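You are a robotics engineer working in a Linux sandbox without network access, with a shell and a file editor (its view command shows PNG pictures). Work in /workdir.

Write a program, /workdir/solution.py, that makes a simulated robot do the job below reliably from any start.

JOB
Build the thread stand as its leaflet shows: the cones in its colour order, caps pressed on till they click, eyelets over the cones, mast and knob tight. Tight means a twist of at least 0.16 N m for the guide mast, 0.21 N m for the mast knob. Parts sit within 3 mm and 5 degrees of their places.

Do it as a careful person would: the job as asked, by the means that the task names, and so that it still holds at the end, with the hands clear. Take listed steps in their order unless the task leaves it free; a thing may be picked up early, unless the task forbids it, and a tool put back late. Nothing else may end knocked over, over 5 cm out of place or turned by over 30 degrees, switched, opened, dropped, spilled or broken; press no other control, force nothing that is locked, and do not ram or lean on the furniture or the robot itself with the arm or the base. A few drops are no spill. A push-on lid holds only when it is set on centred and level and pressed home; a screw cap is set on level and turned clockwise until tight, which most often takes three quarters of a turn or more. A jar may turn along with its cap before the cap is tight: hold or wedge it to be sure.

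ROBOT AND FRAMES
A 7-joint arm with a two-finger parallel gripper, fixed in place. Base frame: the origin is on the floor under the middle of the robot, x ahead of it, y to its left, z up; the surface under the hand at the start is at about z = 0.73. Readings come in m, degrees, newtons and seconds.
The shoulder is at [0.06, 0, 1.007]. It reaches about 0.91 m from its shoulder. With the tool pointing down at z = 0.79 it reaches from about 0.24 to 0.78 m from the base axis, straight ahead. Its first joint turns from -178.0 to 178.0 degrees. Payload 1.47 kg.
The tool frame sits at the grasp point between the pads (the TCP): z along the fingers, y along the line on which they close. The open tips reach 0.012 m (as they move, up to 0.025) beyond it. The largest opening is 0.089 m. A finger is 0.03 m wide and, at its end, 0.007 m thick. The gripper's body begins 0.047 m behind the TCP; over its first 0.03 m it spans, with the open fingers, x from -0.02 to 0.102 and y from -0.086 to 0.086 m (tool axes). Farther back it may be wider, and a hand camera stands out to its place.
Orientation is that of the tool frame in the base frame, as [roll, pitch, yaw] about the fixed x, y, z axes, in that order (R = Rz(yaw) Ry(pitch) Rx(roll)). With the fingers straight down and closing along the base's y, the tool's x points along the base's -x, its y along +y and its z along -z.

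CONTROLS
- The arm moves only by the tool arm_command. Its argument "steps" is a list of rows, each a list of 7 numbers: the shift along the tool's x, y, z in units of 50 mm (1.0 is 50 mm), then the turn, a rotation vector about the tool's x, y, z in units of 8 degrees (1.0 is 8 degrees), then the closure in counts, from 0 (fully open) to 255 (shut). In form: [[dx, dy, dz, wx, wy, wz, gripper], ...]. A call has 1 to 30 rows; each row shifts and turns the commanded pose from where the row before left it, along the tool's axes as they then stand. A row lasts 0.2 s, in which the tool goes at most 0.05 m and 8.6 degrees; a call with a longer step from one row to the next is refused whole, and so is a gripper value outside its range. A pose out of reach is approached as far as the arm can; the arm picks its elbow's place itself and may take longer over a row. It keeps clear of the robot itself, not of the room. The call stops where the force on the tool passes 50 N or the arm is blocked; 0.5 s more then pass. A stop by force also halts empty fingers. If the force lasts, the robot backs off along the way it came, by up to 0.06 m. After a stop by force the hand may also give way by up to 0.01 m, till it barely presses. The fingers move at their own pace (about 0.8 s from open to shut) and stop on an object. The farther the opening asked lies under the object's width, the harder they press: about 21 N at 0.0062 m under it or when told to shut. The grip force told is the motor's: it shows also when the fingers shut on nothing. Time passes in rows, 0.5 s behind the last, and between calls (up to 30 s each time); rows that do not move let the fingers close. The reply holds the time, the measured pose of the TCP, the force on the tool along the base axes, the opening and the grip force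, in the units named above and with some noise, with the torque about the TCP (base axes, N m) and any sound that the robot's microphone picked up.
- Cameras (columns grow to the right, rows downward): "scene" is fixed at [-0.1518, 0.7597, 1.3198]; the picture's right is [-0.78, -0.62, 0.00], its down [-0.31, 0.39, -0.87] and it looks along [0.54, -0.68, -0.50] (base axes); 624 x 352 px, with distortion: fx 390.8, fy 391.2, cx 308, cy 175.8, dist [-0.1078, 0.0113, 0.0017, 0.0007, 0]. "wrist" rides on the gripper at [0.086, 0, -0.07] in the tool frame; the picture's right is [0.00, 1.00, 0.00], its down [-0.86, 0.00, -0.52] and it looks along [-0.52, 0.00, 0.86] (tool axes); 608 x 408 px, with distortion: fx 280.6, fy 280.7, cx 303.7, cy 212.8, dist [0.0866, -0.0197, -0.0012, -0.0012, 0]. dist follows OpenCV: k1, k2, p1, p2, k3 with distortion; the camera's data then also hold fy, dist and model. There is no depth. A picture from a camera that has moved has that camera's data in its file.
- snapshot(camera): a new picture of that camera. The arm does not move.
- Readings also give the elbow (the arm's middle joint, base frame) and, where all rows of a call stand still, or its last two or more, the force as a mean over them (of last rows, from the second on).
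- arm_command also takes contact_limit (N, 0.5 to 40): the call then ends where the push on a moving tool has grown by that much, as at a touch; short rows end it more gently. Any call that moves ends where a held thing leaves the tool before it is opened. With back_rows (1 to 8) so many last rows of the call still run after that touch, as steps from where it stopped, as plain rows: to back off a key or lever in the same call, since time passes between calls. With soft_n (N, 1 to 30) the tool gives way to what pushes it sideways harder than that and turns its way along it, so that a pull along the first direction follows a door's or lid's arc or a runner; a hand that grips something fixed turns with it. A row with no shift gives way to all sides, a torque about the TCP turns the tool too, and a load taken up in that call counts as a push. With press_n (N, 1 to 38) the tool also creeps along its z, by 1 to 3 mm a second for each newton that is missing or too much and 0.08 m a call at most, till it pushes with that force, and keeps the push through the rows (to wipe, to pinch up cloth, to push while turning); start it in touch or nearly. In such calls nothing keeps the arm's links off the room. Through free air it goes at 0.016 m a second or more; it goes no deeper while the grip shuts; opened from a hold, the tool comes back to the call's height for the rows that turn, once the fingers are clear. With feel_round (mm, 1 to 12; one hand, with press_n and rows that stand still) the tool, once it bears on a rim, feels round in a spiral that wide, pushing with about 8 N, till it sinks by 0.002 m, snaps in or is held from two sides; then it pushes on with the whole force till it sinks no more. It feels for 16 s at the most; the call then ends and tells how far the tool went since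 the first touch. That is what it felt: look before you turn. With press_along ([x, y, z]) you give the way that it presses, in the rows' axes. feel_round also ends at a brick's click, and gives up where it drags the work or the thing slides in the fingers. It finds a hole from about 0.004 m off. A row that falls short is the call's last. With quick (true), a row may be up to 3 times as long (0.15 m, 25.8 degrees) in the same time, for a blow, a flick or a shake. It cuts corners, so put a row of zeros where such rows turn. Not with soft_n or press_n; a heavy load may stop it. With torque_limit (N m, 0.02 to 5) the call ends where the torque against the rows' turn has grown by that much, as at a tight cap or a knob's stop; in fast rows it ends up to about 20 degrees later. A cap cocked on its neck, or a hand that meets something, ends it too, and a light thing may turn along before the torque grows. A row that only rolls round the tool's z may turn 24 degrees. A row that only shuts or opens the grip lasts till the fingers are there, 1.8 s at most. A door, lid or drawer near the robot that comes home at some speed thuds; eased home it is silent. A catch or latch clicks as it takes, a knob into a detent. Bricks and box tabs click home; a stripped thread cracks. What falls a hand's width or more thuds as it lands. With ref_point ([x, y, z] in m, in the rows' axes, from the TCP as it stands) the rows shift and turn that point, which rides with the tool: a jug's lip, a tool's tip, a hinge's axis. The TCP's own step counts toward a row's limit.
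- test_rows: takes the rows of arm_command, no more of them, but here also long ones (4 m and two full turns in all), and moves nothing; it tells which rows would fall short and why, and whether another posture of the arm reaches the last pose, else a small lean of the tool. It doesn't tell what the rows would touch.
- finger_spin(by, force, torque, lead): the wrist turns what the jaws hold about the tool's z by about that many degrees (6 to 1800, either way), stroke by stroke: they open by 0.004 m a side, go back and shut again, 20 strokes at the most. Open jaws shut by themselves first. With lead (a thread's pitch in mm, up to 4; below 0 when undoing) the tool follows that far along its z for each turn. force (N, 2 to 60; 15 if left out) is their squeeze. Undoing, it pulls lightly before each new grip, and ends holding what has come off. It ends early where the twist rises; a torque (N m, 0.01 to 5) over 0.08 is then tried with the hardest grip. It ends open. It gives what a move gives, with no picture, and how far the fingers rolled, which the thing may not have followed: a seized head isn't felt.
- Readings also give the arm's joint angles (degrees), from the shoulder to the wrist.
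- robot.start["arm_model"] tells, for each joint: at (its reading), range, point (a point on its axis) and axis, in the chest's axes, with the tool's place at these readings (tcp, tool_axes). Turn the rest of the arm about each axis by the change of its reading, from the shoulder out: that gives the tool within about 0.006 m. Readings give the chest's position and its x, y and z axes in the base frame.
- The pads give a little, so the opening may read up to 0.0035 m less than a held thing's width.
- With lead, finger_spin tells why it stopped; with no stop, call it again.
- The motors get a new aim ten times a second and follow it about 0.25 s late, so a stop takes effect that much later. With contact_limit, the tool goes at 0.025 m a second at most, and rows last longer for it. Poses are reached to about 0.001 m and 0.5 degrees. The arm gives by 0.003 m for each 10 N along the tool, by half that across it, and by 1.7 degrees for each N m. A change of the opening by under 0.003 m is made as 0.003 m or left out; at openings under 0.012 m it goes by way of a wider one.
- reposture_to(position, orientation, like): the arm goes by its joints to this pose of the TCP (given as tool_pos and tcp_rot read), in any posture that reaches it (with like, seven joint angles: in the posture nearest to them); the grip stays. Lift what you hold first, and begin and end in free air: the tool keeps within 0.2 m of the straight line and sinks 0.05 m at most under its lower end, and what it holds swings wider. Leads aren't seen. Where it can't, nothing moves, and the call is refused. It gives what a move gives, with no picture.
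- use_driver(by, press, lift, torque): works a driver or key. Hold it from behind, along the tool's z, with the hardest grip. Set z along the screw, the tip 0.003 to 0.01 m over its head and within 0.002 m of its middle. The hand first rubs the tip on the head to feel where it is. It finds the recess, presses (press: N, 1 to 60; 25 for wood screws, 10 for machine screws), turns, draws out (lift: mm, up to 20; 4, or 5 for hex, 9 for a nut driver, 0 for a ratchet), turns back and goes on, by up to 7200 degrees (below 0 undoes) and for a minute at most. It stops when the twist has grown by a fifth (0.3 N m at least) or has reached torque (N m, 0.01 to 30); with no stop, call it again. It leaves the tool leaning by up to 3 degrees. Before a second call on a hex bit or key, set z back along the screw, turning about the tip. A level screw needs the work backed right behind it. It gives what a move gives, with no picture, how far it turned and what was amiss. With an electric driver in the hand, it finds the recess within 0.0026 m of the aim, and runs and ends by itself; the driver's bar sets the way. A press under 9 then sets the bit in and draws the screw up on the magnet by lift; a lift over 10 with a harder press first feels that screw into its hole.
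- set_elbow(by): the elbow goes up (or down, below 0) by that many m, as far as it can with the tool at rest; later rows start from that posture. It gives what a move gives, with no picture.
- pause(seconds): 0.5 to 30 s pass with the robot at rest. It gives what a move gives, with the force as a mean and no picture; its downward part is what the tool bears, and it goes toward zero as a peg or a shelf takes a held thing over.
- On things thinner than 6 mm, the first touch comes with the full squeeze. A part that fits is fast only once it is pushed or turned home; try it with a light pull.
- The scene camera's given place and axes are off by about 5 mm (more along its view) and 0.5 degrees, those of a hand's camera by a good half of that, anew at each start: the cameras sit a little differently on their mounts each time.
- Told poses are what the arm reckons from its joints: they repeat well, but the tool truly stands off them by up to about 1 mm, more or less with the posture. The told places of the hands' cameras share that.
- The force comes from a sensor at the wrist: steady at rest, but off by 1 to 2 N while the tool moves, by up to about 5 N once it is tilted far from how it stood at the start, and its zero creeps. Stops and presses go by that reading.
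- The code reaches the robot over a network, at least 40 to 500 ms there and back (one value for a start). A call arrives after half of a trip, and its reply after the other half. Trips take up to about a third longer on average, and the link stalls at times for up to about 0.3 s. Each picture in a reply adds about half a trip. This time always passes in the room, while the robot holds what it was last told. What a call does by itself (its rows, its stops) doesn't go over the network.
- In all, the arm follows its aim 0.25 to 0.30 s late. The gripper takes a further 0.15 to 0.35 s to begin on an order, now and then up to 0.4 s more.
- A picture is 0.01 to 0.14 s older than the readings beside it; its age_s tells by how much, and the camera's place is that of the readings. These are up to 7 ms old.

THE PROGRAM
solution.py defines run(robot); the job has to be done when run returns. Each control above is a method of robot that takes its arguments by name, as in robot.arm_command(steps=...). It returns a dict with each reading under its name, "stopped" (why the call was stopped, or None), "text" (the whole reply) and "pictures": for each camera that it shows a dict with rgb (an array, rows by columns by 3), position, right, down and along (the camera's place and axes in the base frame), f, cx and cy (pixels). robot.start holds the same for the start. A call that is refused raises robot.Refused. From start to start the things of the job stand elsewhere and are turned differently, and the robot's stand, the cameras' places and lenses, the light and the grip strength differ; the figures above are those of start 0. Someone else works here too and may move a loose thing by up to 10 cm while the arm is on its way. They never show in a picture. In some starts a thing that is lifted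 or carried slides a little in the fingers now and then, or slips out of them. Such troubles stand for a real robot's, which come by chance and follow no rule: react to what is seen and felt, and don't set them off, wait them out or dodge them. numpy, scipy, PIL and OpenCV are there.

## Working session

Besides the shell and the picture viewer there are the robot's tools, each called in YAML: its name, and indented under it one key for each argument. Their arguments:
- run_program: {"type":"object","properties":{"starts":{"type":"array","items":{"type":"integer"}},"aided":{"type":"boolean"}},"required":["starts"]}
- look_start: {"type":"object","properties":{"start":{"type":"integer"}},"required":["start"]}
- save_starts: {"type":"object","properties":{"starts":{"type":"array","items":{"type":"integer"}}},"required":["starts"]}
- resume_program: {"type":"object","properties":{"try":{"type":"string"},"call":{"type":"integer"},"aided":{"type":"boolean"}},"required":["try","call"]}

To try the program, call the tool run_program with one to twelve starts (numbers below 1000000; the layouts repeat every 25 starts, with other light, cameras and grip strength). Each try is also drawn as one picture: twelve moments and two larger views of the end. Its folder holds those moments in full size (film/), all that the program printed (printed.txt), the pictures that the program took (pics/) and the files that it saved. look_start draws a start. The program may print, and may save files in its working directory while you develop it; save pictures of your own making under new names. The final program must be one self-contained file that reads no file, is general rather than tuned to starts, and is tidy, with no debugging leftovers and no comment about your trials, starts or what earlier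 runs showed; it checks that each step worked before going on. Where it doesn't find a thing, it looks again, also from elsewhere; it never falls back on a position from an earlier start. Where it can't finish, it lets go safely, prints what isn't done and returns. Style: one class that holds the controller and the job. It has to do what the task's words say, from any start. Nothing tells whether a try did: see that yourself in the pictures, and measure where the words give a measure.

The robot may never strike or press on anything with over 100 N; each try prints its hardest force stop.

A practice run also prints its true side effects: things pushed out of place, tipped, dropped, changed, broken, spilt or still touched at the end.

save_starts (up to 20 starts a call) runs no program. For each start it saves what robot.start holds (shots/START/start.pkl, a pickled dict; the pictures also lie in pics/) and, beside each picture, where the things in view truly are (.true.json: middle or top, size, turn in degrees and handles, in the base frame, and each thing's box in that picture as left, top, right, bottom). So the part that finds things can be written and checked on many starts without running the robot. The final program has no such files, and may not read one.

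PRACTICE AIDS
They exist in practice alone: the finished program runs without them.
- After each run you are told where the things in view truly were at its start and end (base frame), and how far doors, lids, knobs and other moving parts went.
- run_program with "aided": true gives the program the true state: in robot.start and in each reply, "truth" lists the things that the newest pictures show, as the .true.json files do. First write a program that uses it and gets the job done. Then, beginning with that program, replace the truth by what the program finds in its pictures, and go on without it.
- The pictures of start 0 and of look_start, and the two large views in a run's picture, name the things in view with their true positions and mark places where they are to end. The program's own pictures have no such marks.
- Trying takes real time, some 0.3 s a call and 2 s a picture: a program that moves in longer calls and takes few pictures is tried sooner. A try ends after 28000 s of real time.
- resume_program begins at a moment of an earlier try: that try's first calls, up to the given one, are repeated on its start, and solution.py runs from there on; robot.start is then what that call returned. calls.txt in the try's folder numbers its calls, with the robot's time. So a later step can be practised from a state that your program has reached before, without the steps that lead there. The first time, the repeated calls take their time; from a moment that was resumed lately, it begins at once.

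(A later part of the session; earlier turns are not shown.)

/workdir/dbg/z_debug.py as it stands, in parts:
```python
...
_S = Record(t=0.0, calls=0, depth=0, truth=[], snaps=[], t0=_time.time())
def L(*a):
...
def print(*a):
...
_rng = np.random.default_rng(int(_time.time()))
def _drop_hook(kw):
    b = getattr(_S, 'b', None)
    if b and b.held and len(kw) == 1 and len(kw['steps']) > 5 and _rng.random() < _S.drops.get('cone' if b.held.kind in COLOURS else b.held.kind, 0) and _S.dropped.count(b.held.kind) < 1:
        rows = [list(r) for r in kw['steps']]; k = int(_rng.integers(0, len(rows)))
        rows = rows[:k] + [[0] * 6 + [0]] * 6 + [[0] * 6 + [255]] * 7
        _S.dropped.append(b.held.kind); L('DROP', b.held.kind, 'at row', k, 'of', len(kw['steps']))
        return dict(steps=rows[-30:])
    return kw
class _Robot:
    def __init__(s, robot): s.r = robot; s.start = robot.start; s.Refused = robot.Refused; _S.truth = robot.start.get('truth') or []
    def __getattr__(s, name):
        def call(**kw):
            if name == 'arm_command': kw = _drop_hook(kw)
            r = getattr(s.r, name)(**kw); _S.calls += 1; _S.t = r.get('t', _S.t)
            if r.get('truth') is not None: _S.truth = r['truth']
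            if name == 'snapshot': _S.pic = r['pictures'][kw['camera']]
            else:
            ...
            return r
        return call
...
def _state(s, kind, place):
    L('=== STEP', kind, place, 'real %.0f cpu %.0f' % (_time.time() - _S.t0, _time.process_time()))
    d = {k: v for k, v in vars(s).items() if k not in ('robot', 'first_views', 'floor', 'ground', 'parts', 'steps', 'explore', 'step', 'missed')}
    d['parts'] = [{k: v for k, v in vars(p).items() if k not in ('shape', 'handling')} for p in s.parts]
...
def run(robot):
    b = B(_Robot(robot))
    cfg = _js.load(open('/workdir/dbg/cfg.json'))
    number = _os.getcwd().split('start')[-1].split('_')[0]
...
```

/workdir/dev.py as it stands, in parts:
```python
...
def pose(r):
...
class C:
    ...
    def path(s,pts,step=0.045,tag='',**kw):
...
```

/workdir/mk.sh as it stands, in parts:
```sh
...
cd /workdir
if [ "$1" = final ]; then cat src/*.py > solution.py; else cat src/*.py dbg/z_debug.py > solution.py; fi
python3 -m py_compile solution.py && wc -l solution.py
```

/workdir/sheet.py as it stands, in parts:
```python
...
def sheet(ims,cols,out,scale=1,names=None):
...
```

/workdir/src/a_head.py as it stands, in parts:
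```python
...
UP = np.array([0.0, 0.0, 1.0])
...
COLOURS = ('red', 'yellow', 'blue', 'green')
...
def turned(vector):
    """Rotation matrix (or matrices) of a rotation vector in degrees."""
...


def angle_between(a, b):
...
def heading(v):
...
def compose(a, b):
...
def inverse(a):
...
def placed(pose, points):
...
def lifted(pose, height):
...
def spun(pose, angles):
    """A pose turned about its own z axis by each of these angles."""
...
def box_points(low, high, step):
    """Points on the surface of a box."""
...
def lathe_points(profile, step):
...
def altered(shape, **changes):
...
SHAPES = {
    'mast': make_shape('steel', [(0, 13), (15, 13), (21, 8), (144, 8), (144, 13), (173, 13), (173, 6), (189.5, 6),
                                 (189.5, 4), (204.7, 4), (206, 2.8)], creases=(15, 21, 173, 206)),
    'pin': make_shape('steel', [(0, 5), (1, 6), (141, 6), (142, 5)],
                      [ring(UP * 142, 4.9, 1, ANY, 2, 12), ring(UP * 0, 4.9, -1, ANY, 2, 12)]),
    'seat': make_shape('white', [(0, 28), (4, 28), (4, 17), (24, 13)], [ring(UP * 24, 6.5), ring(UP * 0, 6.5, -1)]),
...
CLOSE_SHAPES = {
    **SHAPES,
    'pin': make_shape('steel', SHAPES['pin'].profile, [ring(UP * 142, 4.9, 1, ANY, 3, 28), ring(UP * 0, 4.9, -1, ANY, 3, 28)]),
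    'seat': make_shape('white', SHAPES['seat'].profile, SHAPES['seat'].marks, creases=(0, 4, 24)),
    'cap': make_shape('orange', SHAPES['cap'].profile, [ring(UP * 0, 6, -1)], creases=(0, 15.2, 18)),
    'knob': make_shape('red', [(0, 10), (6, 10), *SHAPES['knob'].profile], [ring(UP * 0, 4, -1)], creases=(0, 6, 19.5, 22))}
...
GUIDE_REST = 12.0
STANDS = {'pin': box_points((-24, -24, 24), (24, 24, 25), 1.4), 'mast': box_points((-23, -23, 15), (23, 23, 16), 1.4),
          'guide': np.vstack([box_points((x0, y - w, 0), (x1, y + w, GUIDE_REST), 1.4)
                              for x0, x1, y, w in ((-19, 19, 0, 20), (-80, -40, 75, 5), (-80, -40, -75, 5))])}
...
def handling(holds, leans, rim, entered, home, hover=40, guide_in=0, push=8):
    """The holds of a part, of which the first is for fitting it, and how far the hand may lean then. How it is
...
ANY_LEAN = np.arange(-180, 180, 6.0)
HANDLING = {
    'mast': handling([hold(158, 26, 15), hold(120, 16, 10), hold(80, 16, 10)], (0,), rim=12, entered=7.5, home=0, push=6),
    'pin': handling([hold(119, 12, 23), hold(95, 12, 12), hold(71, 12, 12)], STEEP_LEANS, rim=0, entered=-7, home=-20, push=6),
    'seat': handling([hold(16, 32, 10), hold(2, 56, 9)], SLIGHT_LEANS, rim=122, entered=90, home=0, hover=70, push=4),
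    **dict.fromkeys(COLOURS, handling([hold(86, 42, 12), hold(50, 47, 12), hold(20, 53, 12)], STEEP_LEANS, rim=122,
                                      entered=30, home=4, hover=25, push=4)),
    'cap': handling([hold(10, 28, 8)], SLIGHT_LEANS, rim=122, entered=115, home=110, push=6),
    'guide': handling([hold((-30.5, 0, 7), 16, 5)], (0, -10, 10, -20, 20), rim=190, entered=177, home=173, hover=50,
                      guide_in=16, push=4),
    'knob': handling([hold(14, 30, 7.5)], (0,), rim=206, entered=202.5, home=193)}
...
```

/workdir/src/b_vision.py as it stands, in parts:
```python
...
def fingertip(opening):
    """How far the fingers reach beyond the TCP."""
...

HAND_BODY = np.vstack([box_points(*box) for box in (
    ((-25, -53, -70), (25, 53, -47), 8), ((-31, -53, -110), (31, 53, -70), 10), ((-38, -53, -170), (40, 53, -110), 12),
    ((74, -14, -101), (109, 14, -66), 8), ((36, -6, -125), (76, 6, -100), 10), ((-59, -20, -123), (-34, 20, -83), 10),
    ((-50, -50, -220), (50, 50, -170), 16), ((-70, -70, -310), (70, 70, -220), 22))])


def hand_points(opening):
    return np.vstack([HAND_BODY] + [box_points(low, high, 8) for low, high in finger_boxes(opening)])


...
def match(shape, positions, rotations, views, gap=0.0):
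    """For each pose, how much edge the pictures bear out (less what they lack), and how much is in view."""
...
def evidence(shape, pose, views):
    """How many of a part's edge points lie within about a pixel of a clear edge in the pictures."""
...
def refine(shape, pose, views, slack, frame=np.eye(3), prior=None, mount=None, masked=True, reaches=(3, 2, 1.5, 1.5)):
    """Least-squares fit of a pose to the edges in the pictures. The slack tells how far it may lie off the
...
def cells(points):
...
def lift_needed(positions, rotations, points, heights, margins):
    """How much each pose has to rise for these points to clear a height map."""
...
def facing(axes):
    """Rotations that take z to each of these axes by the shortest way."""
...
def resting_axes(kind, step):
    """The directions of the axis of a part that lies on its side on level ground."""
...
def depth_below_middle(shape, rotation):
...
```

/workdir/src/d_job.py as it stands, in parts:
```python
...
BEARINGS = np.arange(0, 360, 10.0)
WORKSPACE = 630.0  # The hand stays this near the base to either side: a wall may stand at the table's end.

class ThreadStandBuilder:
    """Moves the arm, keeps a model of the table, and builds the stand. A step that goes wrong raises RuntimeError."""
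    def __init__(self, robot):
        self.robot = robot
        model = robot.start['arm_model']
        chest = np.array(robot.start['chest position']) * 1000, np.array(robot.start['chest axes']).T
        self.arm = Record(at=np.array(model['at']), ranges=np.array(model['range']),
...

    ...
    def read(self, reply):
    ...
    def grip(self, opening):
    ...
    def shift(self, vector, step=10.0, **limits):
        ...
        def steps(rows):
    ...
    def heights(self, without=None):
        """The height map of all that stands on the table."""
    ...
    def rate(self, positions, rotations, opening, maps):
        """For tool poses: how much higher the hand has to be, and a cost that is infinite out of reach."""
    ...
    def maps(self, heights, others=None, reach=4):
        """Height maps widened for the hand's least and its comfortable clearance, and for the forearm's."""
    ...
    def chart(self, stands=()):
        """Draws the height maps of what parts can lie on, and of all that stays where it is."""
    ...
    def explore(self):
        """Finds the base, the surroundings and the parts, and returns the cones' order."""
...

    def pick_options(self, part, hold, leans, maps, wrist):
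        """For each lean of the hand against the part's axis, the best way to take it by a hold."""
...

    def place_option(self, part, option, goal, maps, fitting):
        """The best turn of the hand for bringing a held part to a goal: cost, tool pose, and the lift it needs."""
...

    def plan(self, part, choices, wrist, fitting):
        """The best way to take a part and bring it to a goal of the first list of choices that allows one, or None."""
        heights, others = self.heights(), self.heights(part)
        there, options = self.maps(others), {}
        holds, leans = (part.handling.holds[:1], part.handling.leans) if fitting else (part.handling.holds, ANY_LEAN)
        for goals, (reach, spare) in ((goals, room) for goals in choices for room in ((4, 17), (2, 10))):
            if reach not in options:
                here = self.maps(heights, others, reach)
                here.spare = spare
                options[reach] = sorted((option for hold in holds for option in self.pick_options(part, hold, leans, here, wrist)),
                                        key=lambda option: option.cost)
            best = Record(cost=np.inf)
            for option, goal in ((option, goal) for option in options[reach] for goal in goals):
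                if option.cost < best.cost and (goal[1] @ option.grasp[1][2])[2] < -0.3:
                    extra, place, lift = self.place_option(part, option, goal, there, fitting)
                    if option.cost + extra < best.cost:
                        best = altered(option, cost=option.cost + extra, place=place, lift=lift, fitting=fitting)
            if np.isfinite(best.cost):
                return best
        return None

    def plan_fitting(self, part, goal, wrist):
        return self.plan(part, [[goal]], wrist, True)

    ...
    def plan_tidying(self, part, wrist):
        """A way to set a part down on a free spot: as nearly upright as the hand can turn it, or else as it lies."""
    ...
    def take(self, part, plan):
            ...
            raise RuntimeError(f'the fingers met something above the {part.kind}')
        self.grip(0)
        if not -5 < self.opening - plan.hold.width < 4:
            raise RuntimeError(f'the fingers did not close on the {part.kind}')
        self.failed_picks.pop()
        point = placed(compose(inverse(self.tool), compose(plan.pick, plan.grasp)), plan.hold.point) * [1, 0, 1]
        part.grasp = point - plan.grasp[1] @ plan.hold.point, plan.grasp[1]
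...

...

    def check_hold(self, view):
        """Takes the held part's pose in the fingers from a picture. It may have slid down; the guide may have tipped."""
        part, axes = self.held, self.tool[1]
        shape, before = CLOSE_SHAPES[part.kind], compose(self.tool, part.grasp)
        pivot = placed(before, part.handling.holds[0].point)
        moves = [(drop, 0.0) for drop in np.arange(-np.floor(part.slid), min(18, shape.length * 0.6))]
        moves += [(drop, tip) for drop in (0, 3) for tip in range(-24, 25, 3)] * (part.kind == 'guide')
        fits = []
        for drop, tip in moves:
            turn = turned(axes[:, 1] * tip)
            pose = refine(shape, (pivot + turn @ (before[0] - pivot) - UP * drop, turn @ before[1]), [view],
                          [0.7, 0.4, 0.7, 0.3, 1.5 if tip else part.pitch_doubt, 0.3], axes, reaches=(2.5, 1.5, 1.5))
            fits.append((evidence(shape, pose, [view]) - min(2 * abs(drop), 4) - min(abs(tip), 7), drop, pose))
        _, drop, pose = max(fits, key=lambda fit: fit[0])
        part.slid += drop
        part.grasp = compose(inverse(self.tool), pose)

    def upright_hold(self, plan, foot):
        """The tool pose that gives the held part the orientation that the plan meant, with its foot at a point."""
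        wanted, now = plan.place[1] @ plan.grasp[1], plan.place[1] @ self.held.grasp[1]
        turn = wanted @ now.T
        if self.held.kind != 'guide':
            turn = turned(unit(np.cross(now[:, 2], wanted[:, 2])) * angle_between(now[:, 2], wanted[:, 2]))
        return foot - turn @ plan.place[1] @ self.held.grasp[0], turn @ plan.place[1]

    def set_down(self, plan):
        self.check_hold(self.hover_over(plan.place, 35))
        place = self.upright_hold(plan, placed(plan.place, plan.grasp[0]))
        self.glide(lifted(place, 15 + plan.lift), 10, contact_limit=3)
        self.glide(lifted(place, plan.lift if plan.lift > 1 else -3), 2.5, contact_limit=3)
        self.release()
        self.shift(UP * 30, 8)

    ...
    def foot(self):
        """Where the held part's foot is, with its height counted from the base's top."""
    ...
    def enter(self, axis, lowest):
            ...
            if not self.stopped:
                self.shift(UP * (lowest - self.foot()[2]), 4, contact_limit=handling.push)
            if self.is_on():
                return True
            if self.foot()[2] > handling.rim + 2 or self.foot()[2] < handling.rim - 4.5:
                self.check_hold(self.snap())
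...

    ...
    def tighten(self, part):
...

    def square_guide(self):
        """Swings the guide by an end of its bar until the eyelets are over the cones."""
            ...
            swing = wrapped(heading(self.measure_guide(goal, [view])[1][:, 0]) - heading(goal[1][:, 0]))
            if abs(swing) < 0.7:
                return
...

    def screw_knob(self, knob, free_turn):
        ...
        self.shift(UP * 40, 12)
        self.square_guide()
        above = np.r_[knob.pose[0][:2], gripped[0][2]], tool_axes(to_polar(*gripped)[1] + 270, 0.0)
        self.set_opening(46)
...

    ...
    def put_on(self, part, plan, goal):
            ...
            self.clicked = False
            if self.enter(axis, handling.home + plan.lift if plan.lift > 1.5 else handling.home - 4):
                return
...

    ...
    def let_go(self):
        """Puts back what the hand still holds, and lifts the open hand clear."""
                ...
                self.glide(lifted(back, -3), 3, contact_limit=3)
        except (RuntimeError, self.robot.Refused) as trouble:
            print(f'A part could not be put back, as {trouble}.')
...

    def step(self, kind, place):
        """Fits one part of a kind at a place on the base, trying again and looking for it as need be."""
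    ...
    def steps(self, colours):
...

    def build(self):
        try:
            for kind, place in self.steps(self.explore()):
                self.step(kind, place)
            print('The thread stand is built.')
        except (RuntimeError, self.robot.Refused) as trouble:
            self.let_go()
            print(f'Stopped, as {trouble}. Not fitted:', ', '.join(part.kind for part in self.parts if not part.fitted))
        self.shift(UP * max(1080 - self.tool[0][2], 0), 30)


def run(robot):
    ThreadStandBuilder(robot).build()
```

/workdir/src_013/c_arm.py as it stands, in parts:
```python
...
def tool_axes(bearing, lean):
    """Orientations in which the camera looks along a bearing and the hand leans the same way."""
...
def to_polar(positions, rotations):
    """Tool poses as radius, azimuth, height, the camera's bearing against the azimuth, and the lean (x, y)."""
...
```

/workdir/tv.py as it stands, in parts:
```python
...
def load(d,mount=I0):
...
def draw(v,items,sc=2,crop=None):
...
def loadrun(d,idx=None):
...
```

View /workdir/v/a.png

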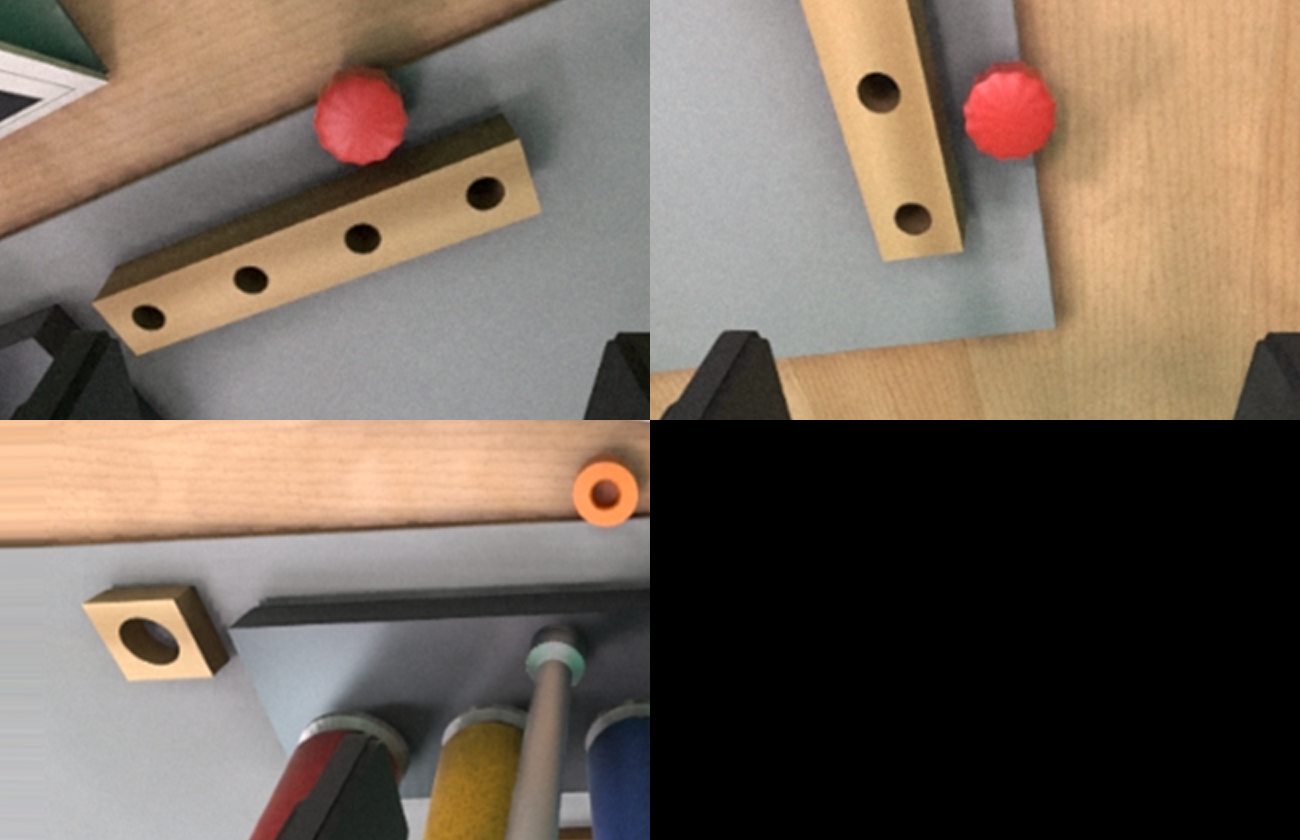

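```bash
cd /workdir; ls runs/017_start18/state* | tail -3; cat > t37.py <<'EOF'
from tv import *
# map of places from which a part cannot be picked: run state kind pose-name
run,call,kind,how=sys.argv[1:5]
st=pickle.load(open(f'shots/{int(run.split("start")[1])%25}/start.pkl','rb'))
b=ThreadStandBuilder(Record(start=st)); d=pickle.load(open(f'runs/{run}/state{int(call):04d}.pk','rb')); fx=pickle.load(open(f'runs/{run}/fixed.pk','rb'))
d['parts']=[Record(shape=SHAPES[p['kind']],handling=HANDLING[p['kind']],**p) for p in d['parts']]; vars(b).update(d); vars(b).update(fx)
S0=pickle.load(open(f'runs/{run}/snaps.pk','rb'))[9]['parts']
b.chart([(k,p if k=='guide' else (p[0],b.base[1])) for k,p,h in S0 if p is not None and k in STANDS])
part=[p for p in b.parts if p.kind==kind and not p.fitted][0]; shape=part.shape
for p in b.parts:
    if not p.fitted and p.kind!='guide': p.pose=None
part.pose=None; H=b.heights(); rng=np.random.default_rng(0); t=time.time(); n=bad=0
for x in range(170,-141,-15):
    row=''
    for y in range(240,-241,-20):
        R={'up':np.eye(3),'down':facing(-UP[None])[0]}.get(how) if how!='side' else facing(resting_axes(kind,10))[rng.integers(36)]
        c=placed(b.base,(x,y,0)); c[2]=b.floor[cells(c)]+depth_below_middle(shape,R); part.pose=c-R@shape.middle,R
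        if lift_needed(part.pose[0][None],R[None],shape.sparse,H,0)[0]>1.5: row+='#'; continue
        r=b.plan_tidying(part,180); n+=1; bad+=not r
        row+='X' if not r else '.' if r.cost<55 else 'o'
    print('%4d'%x,row,flush=True)
print(kind,how,'bad',bad,'of',n,'%.0fs'%(time.time()-t))
EOF
sed -i "s/'pin': box_points((-24, -24, 24), (24, 24, 25), 1.4), 'mast': box_points((-23, -23, 15), (23, 23, 16), 1.4)/'pin': box_points((-15, -23, 24), (15, 23, 25), 1.4), 'mast': box_points((-24, -24, 15), (24, 24, 16), 1.4)/" src/a_head.py
python3 t37.py 017_start18 402 cap down > /tmp/m1 2>&1 & python3 t37.py 017_start18 402 cap side > /tmp/m2 2>&1; wait; paste /tmp/m1 /tmp/m2
```

```text
runs/017_start18/state0373.pk
runs/017_start18/state0402.pk
runs/017_start18/state0544.pk
 170 ....X##############Xo..oo	 170 ...XXX#############X.....
 155 .....oo.XX#########Xo..oo	 155 ........XX#########X.....
 140 ooooo.....XXXX#####Xooooo	 140 ..........XXXXX####X.....
 125 #########################	 125 #####.###X.########..####
 110 o.Xo.....oXXXXXX.....o...	 110 XXXXXX...XXXXXXX..X.XXX.X
  95 .###X.XXXXXXXXXXXXXoX####	  95 X###XXXXXXXXXXXXXXXXX####
  80 #########################	  80 #########################
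  65 X####.ooooo###Xo.oo.#####	  65 .####...X.X###.XX...#####
  50 #####o.o.oX###XX.o.o#####	  50 #####..XXXX###XX.XXX#####
  35 .####o##X#######X##o#XX..	  35 X####X##XX######X####XXXX
  20 ....#################....	  20 ...X#################XX..
   5 ....#################....	   5 ...X#################....
 -10 ....#################....	 -10 ....#################....
 -25 ....########X###X####....	 -25 ...X####X###X########X...
 -40 ....####X####.#######....	 -40 ...X####X####X#######o...
 -55 ......XXXXXXXXXXXXX......	 -55 .....XX##XXXX#XXX#XX.....
 -70 ...........oXo...........	 -70 ..........X.XX...........
 -85 ..........o###o..........	 -85 ...........###...........
-100 ...........###...........	-100 ..........X###X..........
-115 ...........###...........	-115 ..........X###...........
-130 ......o..o.###.o.........	-130 .........XX###..X........
cap down bad 58 of 306 329s	cap side bad 103 of 309 210s
```

```bash
cd /workdir; cat > /tmp/lib.py <<'EOF'
class F:
    def __init__(s, p): s.p = p; s.s = open(p).read()
    def rep(s, a, b):
        assert s.s.count(a) == 1, (s.s.count(a), a)
        s.s = s.s.replace(a, b)
    def between(s, start, end, new):
        assert s.s.count(start) == 1 and s.s.count(end) == 1, (start, s.s.count(start), end, s.s.count(end))
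        assert s.s.index(start) < s.s.index(end)
        s.s = s.s[:s.s.index(start)] + new + s.s[s.s.index(end):]
    def save(s): open(s.p, 'w').write(s.s)
EOF
cp /tmp/lib.py dbg/lib.py; rm -rf src_017; cp -r src src_017; cat > /tmp/patch.py <<'EOF'
import sys; sys.path.insert(0,'/workdir/dbg')
from lib import F
f = F('src/d_job.py')
f.between('    def pick_options(self', '    def place_option(self', '''    def pick_options(self, part, hold, leans, room, maps, wrist):
        """For each lean of the hand against the part's axis, the best way to take it by a hold."""
        poses = [part.pose]
        if part.kind == 'pin':
            poses.append((placed(part.pose, UP * part.shape.length), part.pose[1] * [1, -1, -1]))
        for pose, lean in ((pose, lean) for pose in poses for lean in leans):
            level = heading(pose[1].T @ UP) if abs(pose[1][2, 2]) < 0.9999 else 0.0
            spins = level + BEARINGS if part.kind != 'guide' else [180.0, 0.0] if leans is ANY_LEAN else [180.0]
            spins, offsets, rolls = (grid.ravel() for grid in np.meshgrid(spins, room.offsets, room.rolls))
            frames = spun(pose, spins)[1]
            square = frames @ tool_axes(0.0, lean)
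            rotations = square @ turned(np.outer(rolls, [1.0, 0, 0]))
            usable = (np.abs(square[:, 2, 1]) < (0.7 if part.kind == 'guide' else 0.2)) & (rotations[:, 2, 2] < -0.4)
            if not usable.any():
                continue
            frames, square, rotations, offsets = frames[usable], square[usable], rotations[usable], offsets[usable]
            point = placed(pose, hold.point)
            positions = point - rotations[:, :, 2] * (fingertip(hold.width) - hold.bite) - rotations[:, :, 0] * offsets[:, None]
            lifts, costs = self.rate(positions, rotations, hold.width + room.spare, maps)
            across, bites = offsets - lifts * rotations[:, 2, 0], hold.bite + lifts * rotations[:, 2, 2]
            costs[(np.abs(across) > 13) | (bites < room.bite)] = np.inf
            costs += (np.abs(across) / 2 + 6 * (1 - bites / hold.bite) + 20 * np.abs(rotations[:, 2, 1]) +
                      np.abs(to_polar(positions, rotations)[:, 3] - wrist) / 60 + abs(lean) / 4)
            for position, rotation in self.failed_picks:
                costs += 12 * (np.linalg.norm(positions - position, axis=1) < 30) * (np.sum(rotations * rotation, (1, 2)) > 2.9)
            best = np.argmin(costs)
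            if np.isfinite(costs[best]):
                tool = positions[best] + UP * lifts[best], rotations[best]
                axes = square[best].T @ (pose[1] if part.kind == 'guide' else frames[best])
                yield Record(cost=costs[best], pick=tool, grasp=(placed(inverse(tool), point) - axes @ hold.point, axes),
                             hold=hold, opening=hold.width + room.spare)

''')
f.between('    def plan(self, part', '    def plan_fitting(self', '''    def plan(self, part, choices, wrist, fitting):
        """The best way to take a part and bring it to a goal of the first list of choices that allows one, or None."""
        heights, others = self.heights(), self.heights(part)
        there, options = self.maps(others), {}
        holds, leans = (part.handling.holds[:1], part.handling.leans) if fitting else (part.handling.holds, ANY_LEAN)
        turns = [(goals, room) for goals in choices for room in (ROOMY, NARROW)]
        for goals, room in turns + [(goals, CRAMPED) for goals in choices if not fitting]:
            if id(room) not in options:
                here = self.maps(heights, others, room.clearance)
                options[id(room)] = sorted((option for hold in holds for option in self.pick_options(part, hold, leans, room, here, wrist)),
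                                           key=lambda option: option.cost)
            best = Record(cost=np.inf)
            for option, goal in ((option, goal) for option in options[id(room)] for goal in goals):
                if option.cost < best.cost and (goal[1] @ option.grasp[1][2])[2] < -0.3:
                    extra, place, lift = self.place_option(part, option, goal, there, fitting)
                    if option.cost + extra < best.cost:
                        best = altered(option, cost=option.cost + extra, place=place, lift=lift, fitting=fitting)
            if np.isfinite(best.cost):
                return best
        return None

''')
f.rep('''WORKSPACE = 630.0''', '''# Ways to take a part, from the safest down: the hand's clearance, how much wider than the part it opens, the least
# bite, and how far off centre and askew the grip may be.
ROOMY = Record(clearance=4, spare=17, bite=2, offsets=[0.0], rolls=[0.0])
NARROW = altered(ROOMY, clearance=2, spare=10)
CRAMPED = Record(clearance=1, spare=8, bite=-1, offsets=[0.0, -10, 10], rolls=[0.0, -13, 13])
WORKSPACE = 630.0''')
f.save()
f = F('src/b_vision.py')
f.between('HAND_BODY = ', 'def hand_points(', '''HAND_BODY = np.vstack([box_points(*box) for box in (
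    ((-25, -53, -70), (25, 53, -47), 8), ((-31, -53, -110), (31, 53, -70), 10), ((-38, -53, -170), (40, 53, -110), 12),
    ((74, -14, -101), (109, 14, -66), 8), ((36, -6, -125), (76, 6, -100), 10), ((-59, -20, -123), (-34, 20, -83), 10))] +
    [lathe_points([(-310, 80), (-220, 80), (-220, 56), (-170, 56)], 17)])


''')
f.save()
EOF
python3 /tmp/patch.py; sed -i 's/for x in range(170,-141,-15)/for x in range(155,-71,-15)/; s/for y in range(240,-241,-20)/for y in range(200,-1,-20)/' t37.py
python3 t37.py 017_start18 402 cap down > /tmp/m1 2>&1 & python3 t37.py 017_start18 402 cap side > /tmp/m2 2>&1; wait; paste /tmp/m1 /tmp/m2
```

```text
 155 ...oo.oo###	 155 .........##
 140 oooo....oXX	 140 .........XX
 125 ###########	 125 .##########
 110 .o.....o.oo	 110 .........XX
  95 ##o....ooXX	  95 ##X.#.XXXXX
  80 ###########	  80 ###########
  65 ###.ooooo##	  65 ###....X.##
  50 ###o.o.oo##	  50 ###...X.X##
  35 ###o##X####	  35 ###X##X##X#
  20 ..#########	  20 ..########X
   5 ..#########	   5 ..#########
 -10 ..#########	 -10 ..#########
 -25 ..########X	 -25 ..########X
 -40 ..####.####	 -40 ..####X####
 -55 .......oXoo	 -55 ...XX##XXXX
 -70 .........oo	 -70 .........XX
cap down bad 7 of 87 181s	cap side bad 27 of 88 103s
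```

```bash
cd /workdir; cat > /tmp/patch.py <<'EOF'
import sys; sys.path.insert(0,'/workdir/dbg')
from lib import F
f = F('src/d_job.py')
f.between('    def check_hold(self', '    def upright_hold(self', '''    def check_hold(self, view):
        """Takes the held part's pose in the fingers from a picture. One picture tells little about distance, so the
        likeliest changes come first: none, a slide downward, and the guide's tipping."""
        part, axes = self.held, self.tool[1]
        shape, before = CLOSE_SHAPES[part.kind], compose(self.tool, part.grasp)
        pivot = placed(before, part.handling.holds[0].point)

        def moved(shifts, tips):
            turns = turned(np.multiply.outer(tips, axes[:, 1]))
            return pivot + turns @ (before[0] - pivot) + shifts, turns @ before[1]

        def fit(start, slack, pitch):
            return refine(shape, start, [view], [slack, 0.4, slack, 0.3, pitch, 0.3], axes, reaches=(2.5, 1.5, 1.5))

        moves = [(drop, 0.0) for drop in np.arange(-np.floor(part.slid), min(18, shape.length * 0.6))]
        moves += [(drop, tip) for drop in (0, 3) for tip in range(-24, 25, 3)] * (part.kind == 'guide')
        fits = []
        for drop, tip in moves:
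            pose = fit(moved(-UP * drop, tip), 0.7, 1.5 if tip else part.pitch_doubt)
            fits.append((evidence(shape, pose, [view]) - min(2 * abs(drop), 4) - min(abs(tip), 7), drop, pose))
        grid = np.stack(np.meshgrid(np.arange(-14, 15, 2.0), 0, np.arange(-38, 21, 2.0), np.arange(-20, 21, 4.0)), -1).reshape(-1, 4)
        positions, rotations = moved(grid[:, :3] @ axes.T, grid[:, 3])
        support = match(SHAPES[part.kind], positions, rotations, [view], 1.5)[0] - np.linalg.norm(grid, axis=1) * NEAR
        for k in np.argsort(-support)[:24]:
            pose = fit((positions[k], rotations[k]), 1.5, 2.0)
            fits.append((SHARE * evidence(shape, pose, [view]) - MINUS - np.linalg.norm(grid[k]) / FAR, -part.slid, pose))
        _, drop, pose = max(fits, key=lambda fit: fit[0])
        self.dbg = max(f[0] for f in fits[:len(moves)]), max(f[0] for f in fits[len(moves):])
        part.slid += drop
        part.grasp = compose(inverse(self.tool), pose)

''')
f.rep("WORKSPACE = 630.0", "NEAR, SHARE, MINUS, FAR = 0.1, 0.8, 4, 8\nWORKSPACE = 630.0")
f.save()
EOF
python3 /tmp/patch.py; cat > t38.py <<'EOF'
from tv import *
E,H=pickle.load(open('ev.pk','rb'))
def mid_of(k,p): return placed(p,SHAPES[k].middle if k!='guide' else [-27.5,0,10])
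grp=lambda k:'cone' if k in COLOURS else k
kinds=sys.argv[1].split(','); tags=sys.argv[2]; rng=np.random.default_rng(1); R={}; shown=0; t0=time.time(); cnt={}
def run(v,k,prior,doubt=0.4):
    b=ThreadStandBuilder.__new__(ThreadStandBuilder); b.tool=v.tool; b.base=v.base
    b.held=Record(kind=k,shape=SHAPES[k],handling=HANDLING[k],grasp=compose(inverse(v.tool),prior),slid=0.0,pitch_doubt=doubt)
    b.check_hold(v); return compose(v.tool,b.held.grasp),b.dbg
if 'x' in tags:
  for n,doubt in ((84,0.4),(101,3),(108,3)):
    v=loadrun('017_start18',[n])[0]; k,p=[(k,p) for k,p,h in v.parts if h][0]; q,s=run(v,k,p,doubt)
    t=min([t for t in v.truth if k in t['name']],key=lambda t:np.linalg.norm(np.array(t['centre'])*1000-mid_of(k,p)))
    print(n,(mid_of(k,q)-np.array(t['centre'])*1000-UP*0.8)@v.tool[1],'tilt %.1f/%d'%(angle_between(UP,q[1][:,2]),t['tilt']),np.round(s))
for d,k,n,p,t in H:
    if grp(k) not in kinds or cnt.get(grp(k),0)>=24 or d[:3]!='017': continue
    cnt[grp(k)]=cnt.get(grp(k),0)+1
    v=loadrun(d,[n])[0]; true=p[0]+(np.array(t['centre'])*1000+UP*0.8)-mid_of(k,p),p[1]; A=v.tool[1]
    for tag in tags.replace('x',''):
        prior=true[0]+A[:,0]*rng.normal()*0.6+UP*rng.normal()*0.5,true[1]
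        if tag=='0' and np.linalg.norm(p[0]-true[0])<1.5: prior=p
        if tag=='s': prior=lifted(prior,rng.uniform(3,14 if SHAPES[k].length>30 else 6))
        if tag=='r':
            T=turned(A[:,1]*rng.normal()*5); c=placed(prior,HANDLING[k].holds[0].point); prior=c+T@(prior[0]-c)+A@[rng.uniform(-9,9),0,rng.uniform(-10,30)],T@prior[1]
        if tag=='m': prior=prior[0]+A@[rng.uniform(-4,4),0,rng.uniform(-3,3)],prior[1]
        q,s=run(v,k,prior); e=(q[0]-true[0])@A; dt=angle_between(q[1][:,2],true[1][:,2])
        R.setdefault((tag,grp(k)),[]).append([*e,dt,s[1]>s[0]])
        if tag in '0s' and (np.hypot(*e[:2])>2 or abs(e[2])>2.5 or dt>2) and (shown:=shown+1)<10: print(tag,d[9:],k,n,e,'%.1f'%dt,np.round(s))
for k,r in sorted(R.items()): r=np.array(r); print(k,len(r),'rms',np.sqrt((r[:,:4]**2).mean(0)).round(1),'|x|>2:',(np.abs(r[:,0])>2).sum(),'>4:',(np.abs(r[:,0])>4).sum(),'general',int(r[:,4].sum()))
print('%.0fs'%(time.time()-t0))
EOF
python3 t38.py cap,seat,guide x0srm > /tmp/m1 2>&1 & python3 t38.py pin,cone 0srm > /tmp/m2 2>&1; wait; cat /tmp/m1 /tmp/m2
```

```text
84 [-5.92  0.08 41.65] tilt 0.2/4 [12.  9.]
101 [ 0.27  0.2  -0.01] tilt 84.5/85 [11. 23.]
108 [4.02 0.11 2.69] tilt 1.8/0 [13. 12.]
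0 20 seat 53 [-12.38  -0.32   9.24] 1.4 [32. 32.]
0 6 seat 38 [-2.13  0.75 -0.54] 0.4 [18. 42.]
('0', 'cap') 24 rms [0.5 0.5 0.6 0.1] |x|>2: 0 >4: 0 general 0
('0', 'guide') 9 rms [0.3 0.6 0.8 0.4] |x|>2: 0 >4: 0 general 0
('0', 'seat') 24 rms [2.6 0.6 1.9 0.3] |x|>2: 2 >4: 1 general 2
('m', 'cap') 24 rms [1.3 0.5 1.3 0.5] |x|>2: 3 >4: 0 general 10
('m', 'guide') 9 rms [0.6 0.5 1.5 1. ] |x|>2: 0 >4: 0 general 3
('m', 'seat') 24 rms [1.2 0.6 0.7 0.2] |x|>2: 3 >4: 0 general 10
('r', 'cap') 24 rms [1.9 0.5 6.4 3. ] |x|>2: 4 >4: 2 general 19
('r', 'guide') 9 rms [0.5 0.5 1.2 0.7] |x|>2: 0 >4: 0 general 9
('r', 'seat') 24 rms [1.6 0.6 2.7 1.3] |x|>2: 3 >4: 2 general 19
('s', 'cap') 24 rms [0.4 0.5 0.8 0.1] |x|>2: 0 >4: 0 general 0
('s', 'guide') 9 rms [0.4 0.6 1.  0.5] |x|>2: 0 >4: 0 general 0
('s', 'seat') 24 rms [0.6 0.7 0.7 0.2] |x|>2: 0 >4: 0 general 0
110s
0 6 yellow 60 [-2.17  0.96  0.29] 0.1 [25. 36.]
s 6 yellow 60 [-1.86  0.97 -0.33] 0.4 [45. 35.]
0 6 blue 64 [-1.55  1.61  0.42] 0.3 [52. 39.]
s 6 blue 64 [-1.71  1.46  0.91] 0.3 [37. 37.]
('0', 'cone') 24 rms [1.  0.7 0.6 0.2] |x|>2: 1 >4: 0 general 1
('0', 'pin') 24 rms [0.4 0.6 0.7 0.3] |x|>2: 0 >4: 0 general 0
('m', 'cone') 24 rms [1.8 0.6 1.5 0.4] |x|>2: 9 >4: 0 general 4
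('m', 'pin') 24 rms [2.5 0.6 3.1 2. ] |x|>2: 9 >4: 1 general 3
('r', 'cone') 24 rms [3.2 0.6 1.7 1. ] |x|>2: 3 >4: 2 general 22
('r', 'pin') 24 rms [ 5.8  0.5 18.1  4.2] |x|>2: 13 >4: 8 general 9
('s', 'cone') 24 rms [1.  0.7 0.7 0.3] |x|>2: 0 >4: 0 general 1
('s', 'pin') 24 rms [0.5 0.5 0.8 0.3] |x|>2: 0 >4: 0 general 0
101s
```

```bash
cd /workdir; python3 - <<'EOF'
from tv import *
ims=[]
for run,n in (('017_start18',84),('017_start18',108),('017_start20',53)):
    v=loadrun(run,[n])[0]; k,p=[(k,p) for k,p,h in v.parts if h][0]; sh=SHAPES[k]
    t=min([t for t in v.truth if k in t['name']],key=lambda t:np.linalg.norm(np.array(t['centre'])*1000-placed(p,sh.middle)))
    true=np.array(t['centre'])*1000+UP*0.8-p[1]@sh.middle,p[1]
    f=refine(CLOSE_SHAPES[k],true,[v],[1.5,.4,1.5,.3,3,.3],v.tool[1])
    print(n,'match true',match(sh,true[0][None],true[1][None],[v],1.5),'prior',match(sh,p[0][None],p[1][None],[v],1.5),'close',match(CLOSE_SHAPES[k],true[0][None],true[1][None],[v],1.5),'ev',evidence(CLOSE_SHAPES[k],f,[v]),evidence(CLOSE_SHAPES[k],p,[v]),(f[0]-true[0])@v.tool[1])
    w=altered(v,rgb=v.rgb*(0.5+0.5*v.free[...,None])+(1-v.free[...,None])*[0,0,60])
    ims.append(draw(w,[(CLOSE_SHAPES[k],f)],3,(placed(f,sh.middle),250)))
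sheet(ims,3,'v/a.png')
EOF
```

```text
84 match true (array([27.96]), array([81.63])) prior (array([-0.87]), array([98.33])) close (array([8.83]), array([70.14])) ev 20.843534786545856 8.033449622940983 [-0.47  0.59  0.58]
108 match true (array([12.59]), array([70.02])) prior (array([-7.49]), array([74.93])) close (array([0.13]), array([90.47])) ev 33.49297943260984 5.945211203240279 [0.35 0.29 0.36]
53 match true (array([-13.1]), array([131.05])) prior (array([-12.75]), array([127.51])) close (array([-24.21]), array([242.11])) ev 32.82806086814854 52.97371160831976 [-0.11  0.48 -1.16]
```

View /workdir/v/a.png

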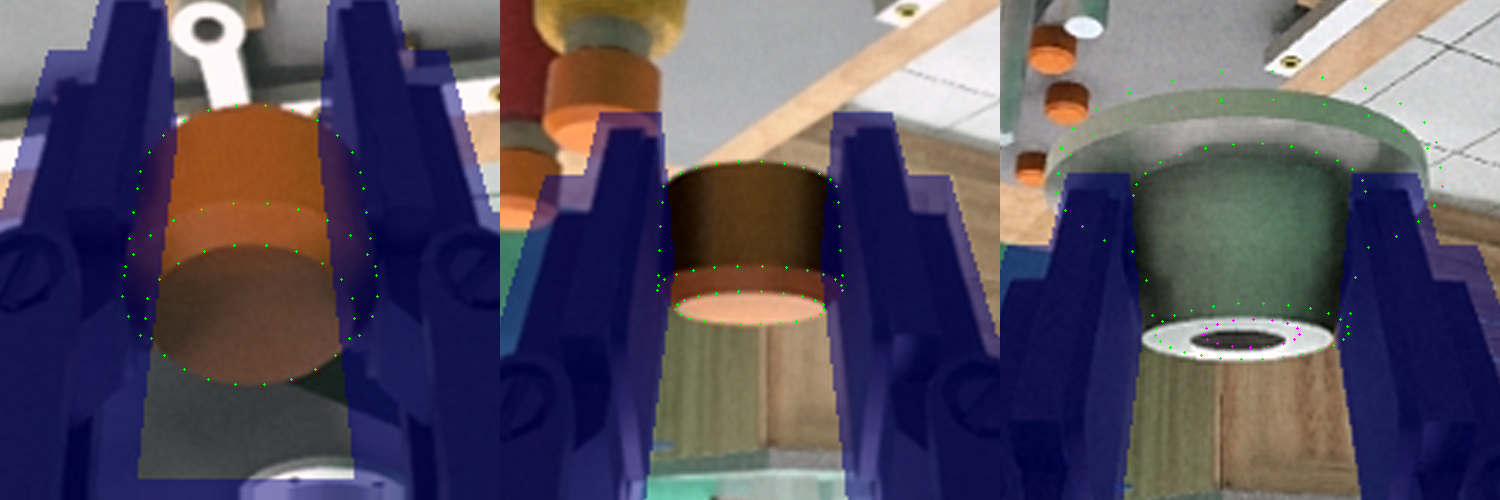

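```bash
cd /workdir; cat > /tmp/patch.py <<'EOF'
import sys; sys.path.insert(0,'/workdir/dbg')
from lib import F
f = F('src/d_job.py')
f.between("        grid = np.stack(np.meshgrid(np.arange(-14, 15, 2.0)", "        _, drop, pose = max(fits", '''        grid = np.random.default_rng(0).normal(size=(9000, 4)) * np.repeat([[2, 0, 2, 2], [6, 0, 16, 7], [6, 0, 16, 1]], 3000, 0)
        grid = grid[(np.abs(grid[:, 0]) < 14) & (grid[:, 2] < 20)]
        positions, rotations = moved(grid[:, :3] @ axes.T, grid[:, 3])
        support = match(altered(shape, painted=-np.inf), positions, rotations, [view])[0] - np.linalg.norm(grid, axis=1) * NEAR
        for k in np.argsort(-support)[:24]:
            pose = fit((positions[k], rotations[k]), 1.5, 2.0)
            fits.append((SHARE * evidence(shape, pose, [view]) - MINUS - np.linalg.norm(grid[k]) / FAR, -part.slid, pose))
''')
f.rep("0.1, 0.8, 4, 8", "0.2, 0.85, 3, 8")
f.save()
EOF
python3 /tmp/patch.py; python3 t38.py cap,seat,guide x0srm > /tmp/m1 2>&1 & python3 t38.py pin,cone 0srm > /tmp/m2 2>&1; wait; cat /tmp/m1 /tmp/m2
```

```text
84 [-5.51  0.96 51.05] tilt 0.6/4 [12. 14.]
101 [ 0.42  0.2  -0.11] tilt 85.0/85 [11. 26.]
108 [0.27 0.29 0.49] tilt 1.0/0 [13. 25.]
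0 6 seat 38 [-2.1   0.74 -0.7 ] 0.1 [18. 46.]
('0', 'cap') 24 rms [0.6 0.5 0.5 0.2] |x|>2: 0 >4: 0 general 1
('0', 'guide') 9 rms [0.3 0.6 0.8 0.4] |x|>2: 0 >4: 0 general 0
('0', 'seat') 24 rms [0.7 0.7 0.6 0.2] |x|>2: 1 >4: 0 general 2
('m', 'cap') 24 rms [1.2 0.5 1.3 0.5] |x|>2: 3 >4: 0 general 10
('m', 'guide') 9 rms [0.6 0.5 1.2 0.7] |x|>2: 0 >4: 0 general 4
('m', 'seat') 24 rms [0.9 0.7 0.7 0.2] |x|>2: 1 >4: 0 general 13
('r', 'cap') 24 rms [ 6.   0.4 11.8  3.5] |x|>2: 5 >4: 3 general 22
('r', 'guide') 9 rms [0.4 0.5 1.1 0.6] |x|>2: 0 >4: 0 general 9
('r', 'seat') 24 rms [0.7 0.7 0.7 0.5] |x|>2: 1 >4: 0 general 22
('s', 'cap') 24 rms [0.4 0.5 0.8 0.1] |x|>2: 0 >4: 0 general 0
('s', 'guide') 9 rms [0.4 0.6 1.  0.5] |x|>2: 0 >4: 0 general 0
('s', 'seat') 24 rms [0.6 0.7 0.7 0.2] |x|>2: 0 >4: 0 general 0
198s
0 6 yellow 60 [-2.39  0.95  0.93] 0.4 [25. 40.]
s 6 yellow 60 [-1.86  0.97 -0.33] 0.4 [45. 39.]
0 6 blue 64 [-1.55  1.61  0.42] 0.3 [52. 43.]
s 6 blue 64 [-1.7   1.49  0.8 ] 0.3 [37. 41.]
('0', 'cone') 24 rms [1.  0.7 0.6 0.2] |x|>2: 1 >4: 0 general 1
('0', 'pin') 24 rms [0.4 0.6 0.7 0.3] |x|>2: 0 >4: 0 general 0
('m', 'cone') 24 rms [1.7 0.6 1.5 0.4] |x|>2: 8 >4: 0 general 7
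('m', 'pin') 24 rms [1.7 0.6 1.7 0.5] |x|>2: 5 >4: 0 general 9
('r', 'cone') 24 rms [1.3 0.6 1.3 0.7] |x|>2: 1 >4: 0 general 24
('r', 'pin') 24 rms [ 5.2  0.5 16.7  3.1] |x|>2: 11 >4: 6 general 14
('s', 'cone') 24 rms [1.  0.7 0.7 0.3] |x|>2: 0 >4: 0 general 2
('s', 'pin') 24 rms [0.5 0.5 0.8 0.3] |x|>2: 0 >4: 0 general 0
167s
```

```bash
cd /workdir; cat > /tmp/patch.py <<'EOF'
import sys; sys.path.insert(0,'/workdir/dbg')
from lib import F
f = F('src/d_job.py')
f.between("        def fit(start, slack, pitch):", "        _, drop, pose = max(fits", '''        def fit(start, slack, pitch):
            pose = refine(shape, start, [view], [slack, 0.4, slack, 0.3, pitch, 0.3], axes, reaches=(2.5, 1.5, 1.5))
            return evidence(shape, pose, [view]) + painted(pose[0][None], pose[1][None])[0], pose

        def painted(positions, rotations):
            return 0.4 * match(part.shape, positions, rotations, [view], 1.0)[0].clip(0) * (part.kind in ('cap', 'knob'))

        farthest = min(18, shape.length * 0.6)
        moves = [(drop, 0.0) for drop in np.arange(-np.floor(part.slid), farthest)]
        moves += [(drop, tip) for drop in (0, 3) for tip in range(-24, 25, 3)] * (part.kind == 'guide')
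        fits = []
        for drop, tip in moves:
            merit, pose = fit(moved(-UP * drop, tip), 0.7, 1.5 if tip else part.pitch_doubt)
            fits.append((merit - min(2 * abs(drop), 4) - min(abs(tip), 7), drop, pose))
        others = np.random.default_rng(0).normal(size=(9000, 4)) * np.repeat([[2, 0, 2, 2], [6, 0, 18, 7], [6, 0, 18, 1]], 3000, 0)
        others = others[(np.abs(others[:, 0]) < 14) & (others[:, 2] < farthest) & (others[:, 2] > -40)]
        poses, sizes = moved(others[:, :3] @ axes.T, others[:, 3]), np.linalg.norm(others, axis=1)
        support = match(altered(shape, painted=-np.inf), *poses, [view])[0] + 2 * painted(*poses) - sizes / 5
        for k in np.argsort(-support)[:24]:
            merit, pose = fit((poses[0][k], poses[1][k]), 1.5, 2.0)
            fits.append((0.85 * merit - 3 - sizes[k] / 8, -part.slid, pose))
''')
f.rep("NEAR, SHARE, MINUS, FAR = 0.2, 0.85, 3, 8\n", "")
f.save()
EOF
python3 /tmp/patch.py; python3 t38.py cap x0srm > /tmp/m1 2>&1 & python3 t38.py seat 0r > /tmp/m2 2>&1; wait; cat /tmp/m1 /tmp/m2
```

```text
84 [-0.42  0.68  0.98] tilt 3.9/4 [12. 23.]
101 [ 0.47  0.2  -0.16] tilt 84.8/85 [13. 57.]
108 [0.54 0.3  0.21] tilt 0.9/0 [13. 31.]
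('0', 'cap') 24 rms [0.5 0.5 0.5 0.1] |x|>2: 0 >4: 0 general 0
('m', 'cap') 24 rms [1.4 0.5 1.4 0.5] |x|>2: 5 >4: 0 general 8
('r', 'cap') 24 rms [0.9 0.5 0.8 0.9] |x|>2: 0 >4: 0 general 22
('s', 'cap') 24 rms [0.5 0.5 0.8 0.1] |x|>2: 0 >4: 0 general 0
89s
0 6 seat 38 [-1.94  0.73 -0.85] 0.1 [58. 46.]
('0', 'seat') 24 rms [0.7 0.6 0.5 0.2] |x|>2: 0 >4: 0 general 0
('r', 'seat') 24 rms [0.7 0.7 0.6 0.4] |x|>2: 1 >4: 0 general 24
66s
```

```bash
cd /workdir; cat > /tmp/patch.py <<'EOF'
import sys; sys.path.insert(0,'/workdir/dbg')
from lib import F
f = F('src/d_job.py')
f.rep("        self.dbg = max(f[0] for f in fits[:len(moves)]), max(f[0] for f in fits[len(moves):])\n", "")
f.rep("""                self.shift(UP * (lowest - self.foot()[2]), 4, contact_limit=handling.push)
""", """                self.shift(UP * (lowest - self.foot()[2]), 4, contact_limit=handling.push)
            if not self.stopped and lowest < handling.home:
                raise RuntimeError(f'the {self.held.kind} met nothing at its place')
""")
f.rep("else handling.home - 4):", "else handling.home - 12):")
f.rep("def square_guide(self):", "def square_guide(self, within):")
f.rep("if abs(swing) < 0.7:", "if abs(swing) < within:")
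f.rep("        self.square_guide()\n", "        self.square_guide(0.7)\n")
f.rep("""        self.grip(0)
        self.tighten(knob)
""", """        self.grip(0)
        self.tighten(knob)
        self.shift(UP * 40, 12)
        self.square_guide(1.0)
""")
f.between("    def build(self):", "def run(robot):", '''    def build(self):
        try:
            for kind, place in self.steps(self.explore()):
                self.step(kind, place)
            print('The thread stand is built.')
        except self.troubles as trouble:
            print(f'Stopped, as {trouble}. Not fitted:', ', '.join(part.kind for part in self.parts if not part.fitted))
        try:
            self.let_go()
            self.shift(UP * max(1080 - self.tool[0][2], 0), 30)
        except self.troubles as trouble:
            print(f'The hand is not clear, as {trouble}.')


''')
f.s = f.s.replace("except (RuntimeError, self.robot.Refused) as", "except self.troubles as")
f.rep("        self.robot = robot\n", "        self.robot = robot\n        self.troubles = RuntimeError, robot.Refused\n")
f.save()
f = F('src/a_head.py')
f.rep("rim=190, entered=177, home=173, hover=50,\n                      guide_in=16", "rim=189, entered=177, home=173, hover=50,\n                      guide_in=17")
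f.save()
f = F('dbg/z_debug.py')
f.between("def _drop_hook(kw):", "class _Robot:", '''def _drop_hook(kw):
    b = getattr(_S, 'b', None)
    kind = b and b.held and ('cone' if b.held.kind in COLOURS else b.held.kind)
    if kind and len(kw) == 1 and len(kw['steps']) > 6 and np.abs(np.array(kw['steps'])[:, :2]).sum() > 1.5 and _S.dropped.count(kind) < _S.drops.get(kind, 0) and _S.calls > getattr(_S, 'last', 0) + 45:
        rows = [list(r) for r in kw['steps']]; k = int(_rng.integers(1, len(rows) + 1, 2).max())
        rows = rows[:k] + [[0] * 6 + [0]] * 6 + [[0] * 6 + [255]] * 7
        _S.dropped.append(kind); _S.last = _S.calls; L('DROP', b.held.kind, 'at row', k, 'of', len(kw['steps']))
        return dict(steps=rows[-30:]) if len(rows) <= 30 else kw
    return kw
''')
f.rep("'explore', 'step', 'missed')", "'explore', 'step', 'missed', 'troubles')")
f.save()
for n in ('t37.py', 't11.py'):
    f = F(n); f.rep("Record(start=st)", "Record(start=st,Refused=KeyError)"); f.save()
f = F('t38.py'); f.rep(",b.dbg", ",(0,0)"); f.save()
EOF
python3 /tmp/patch.py; cat > dbg/cfg.json <<'EOF'
{"resume":{},"drops":{"1":{"mast":1,"cap":1},"9":{"pin":2},"10":{"pin":1,"seat":1},"13":{"seat":2},"14":{"cone":2},"15":{"cone":2},"16":{"cap":2},"19":{"cap":2},"21":{"guide":1},"23":{"knob":1,"seat":1},"24":{"knob":1,"cap":1},"2":{"cone":1,"guide":1}}}
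EOF
./mk.sh; python3 -c "
import ast,sys
src=open('solution.py').read(); ast.parse(src); exec(compile(src.split('# ====')[0],'s','exec')); print('ok')"
```

```text
1783 solution.py
ok
```

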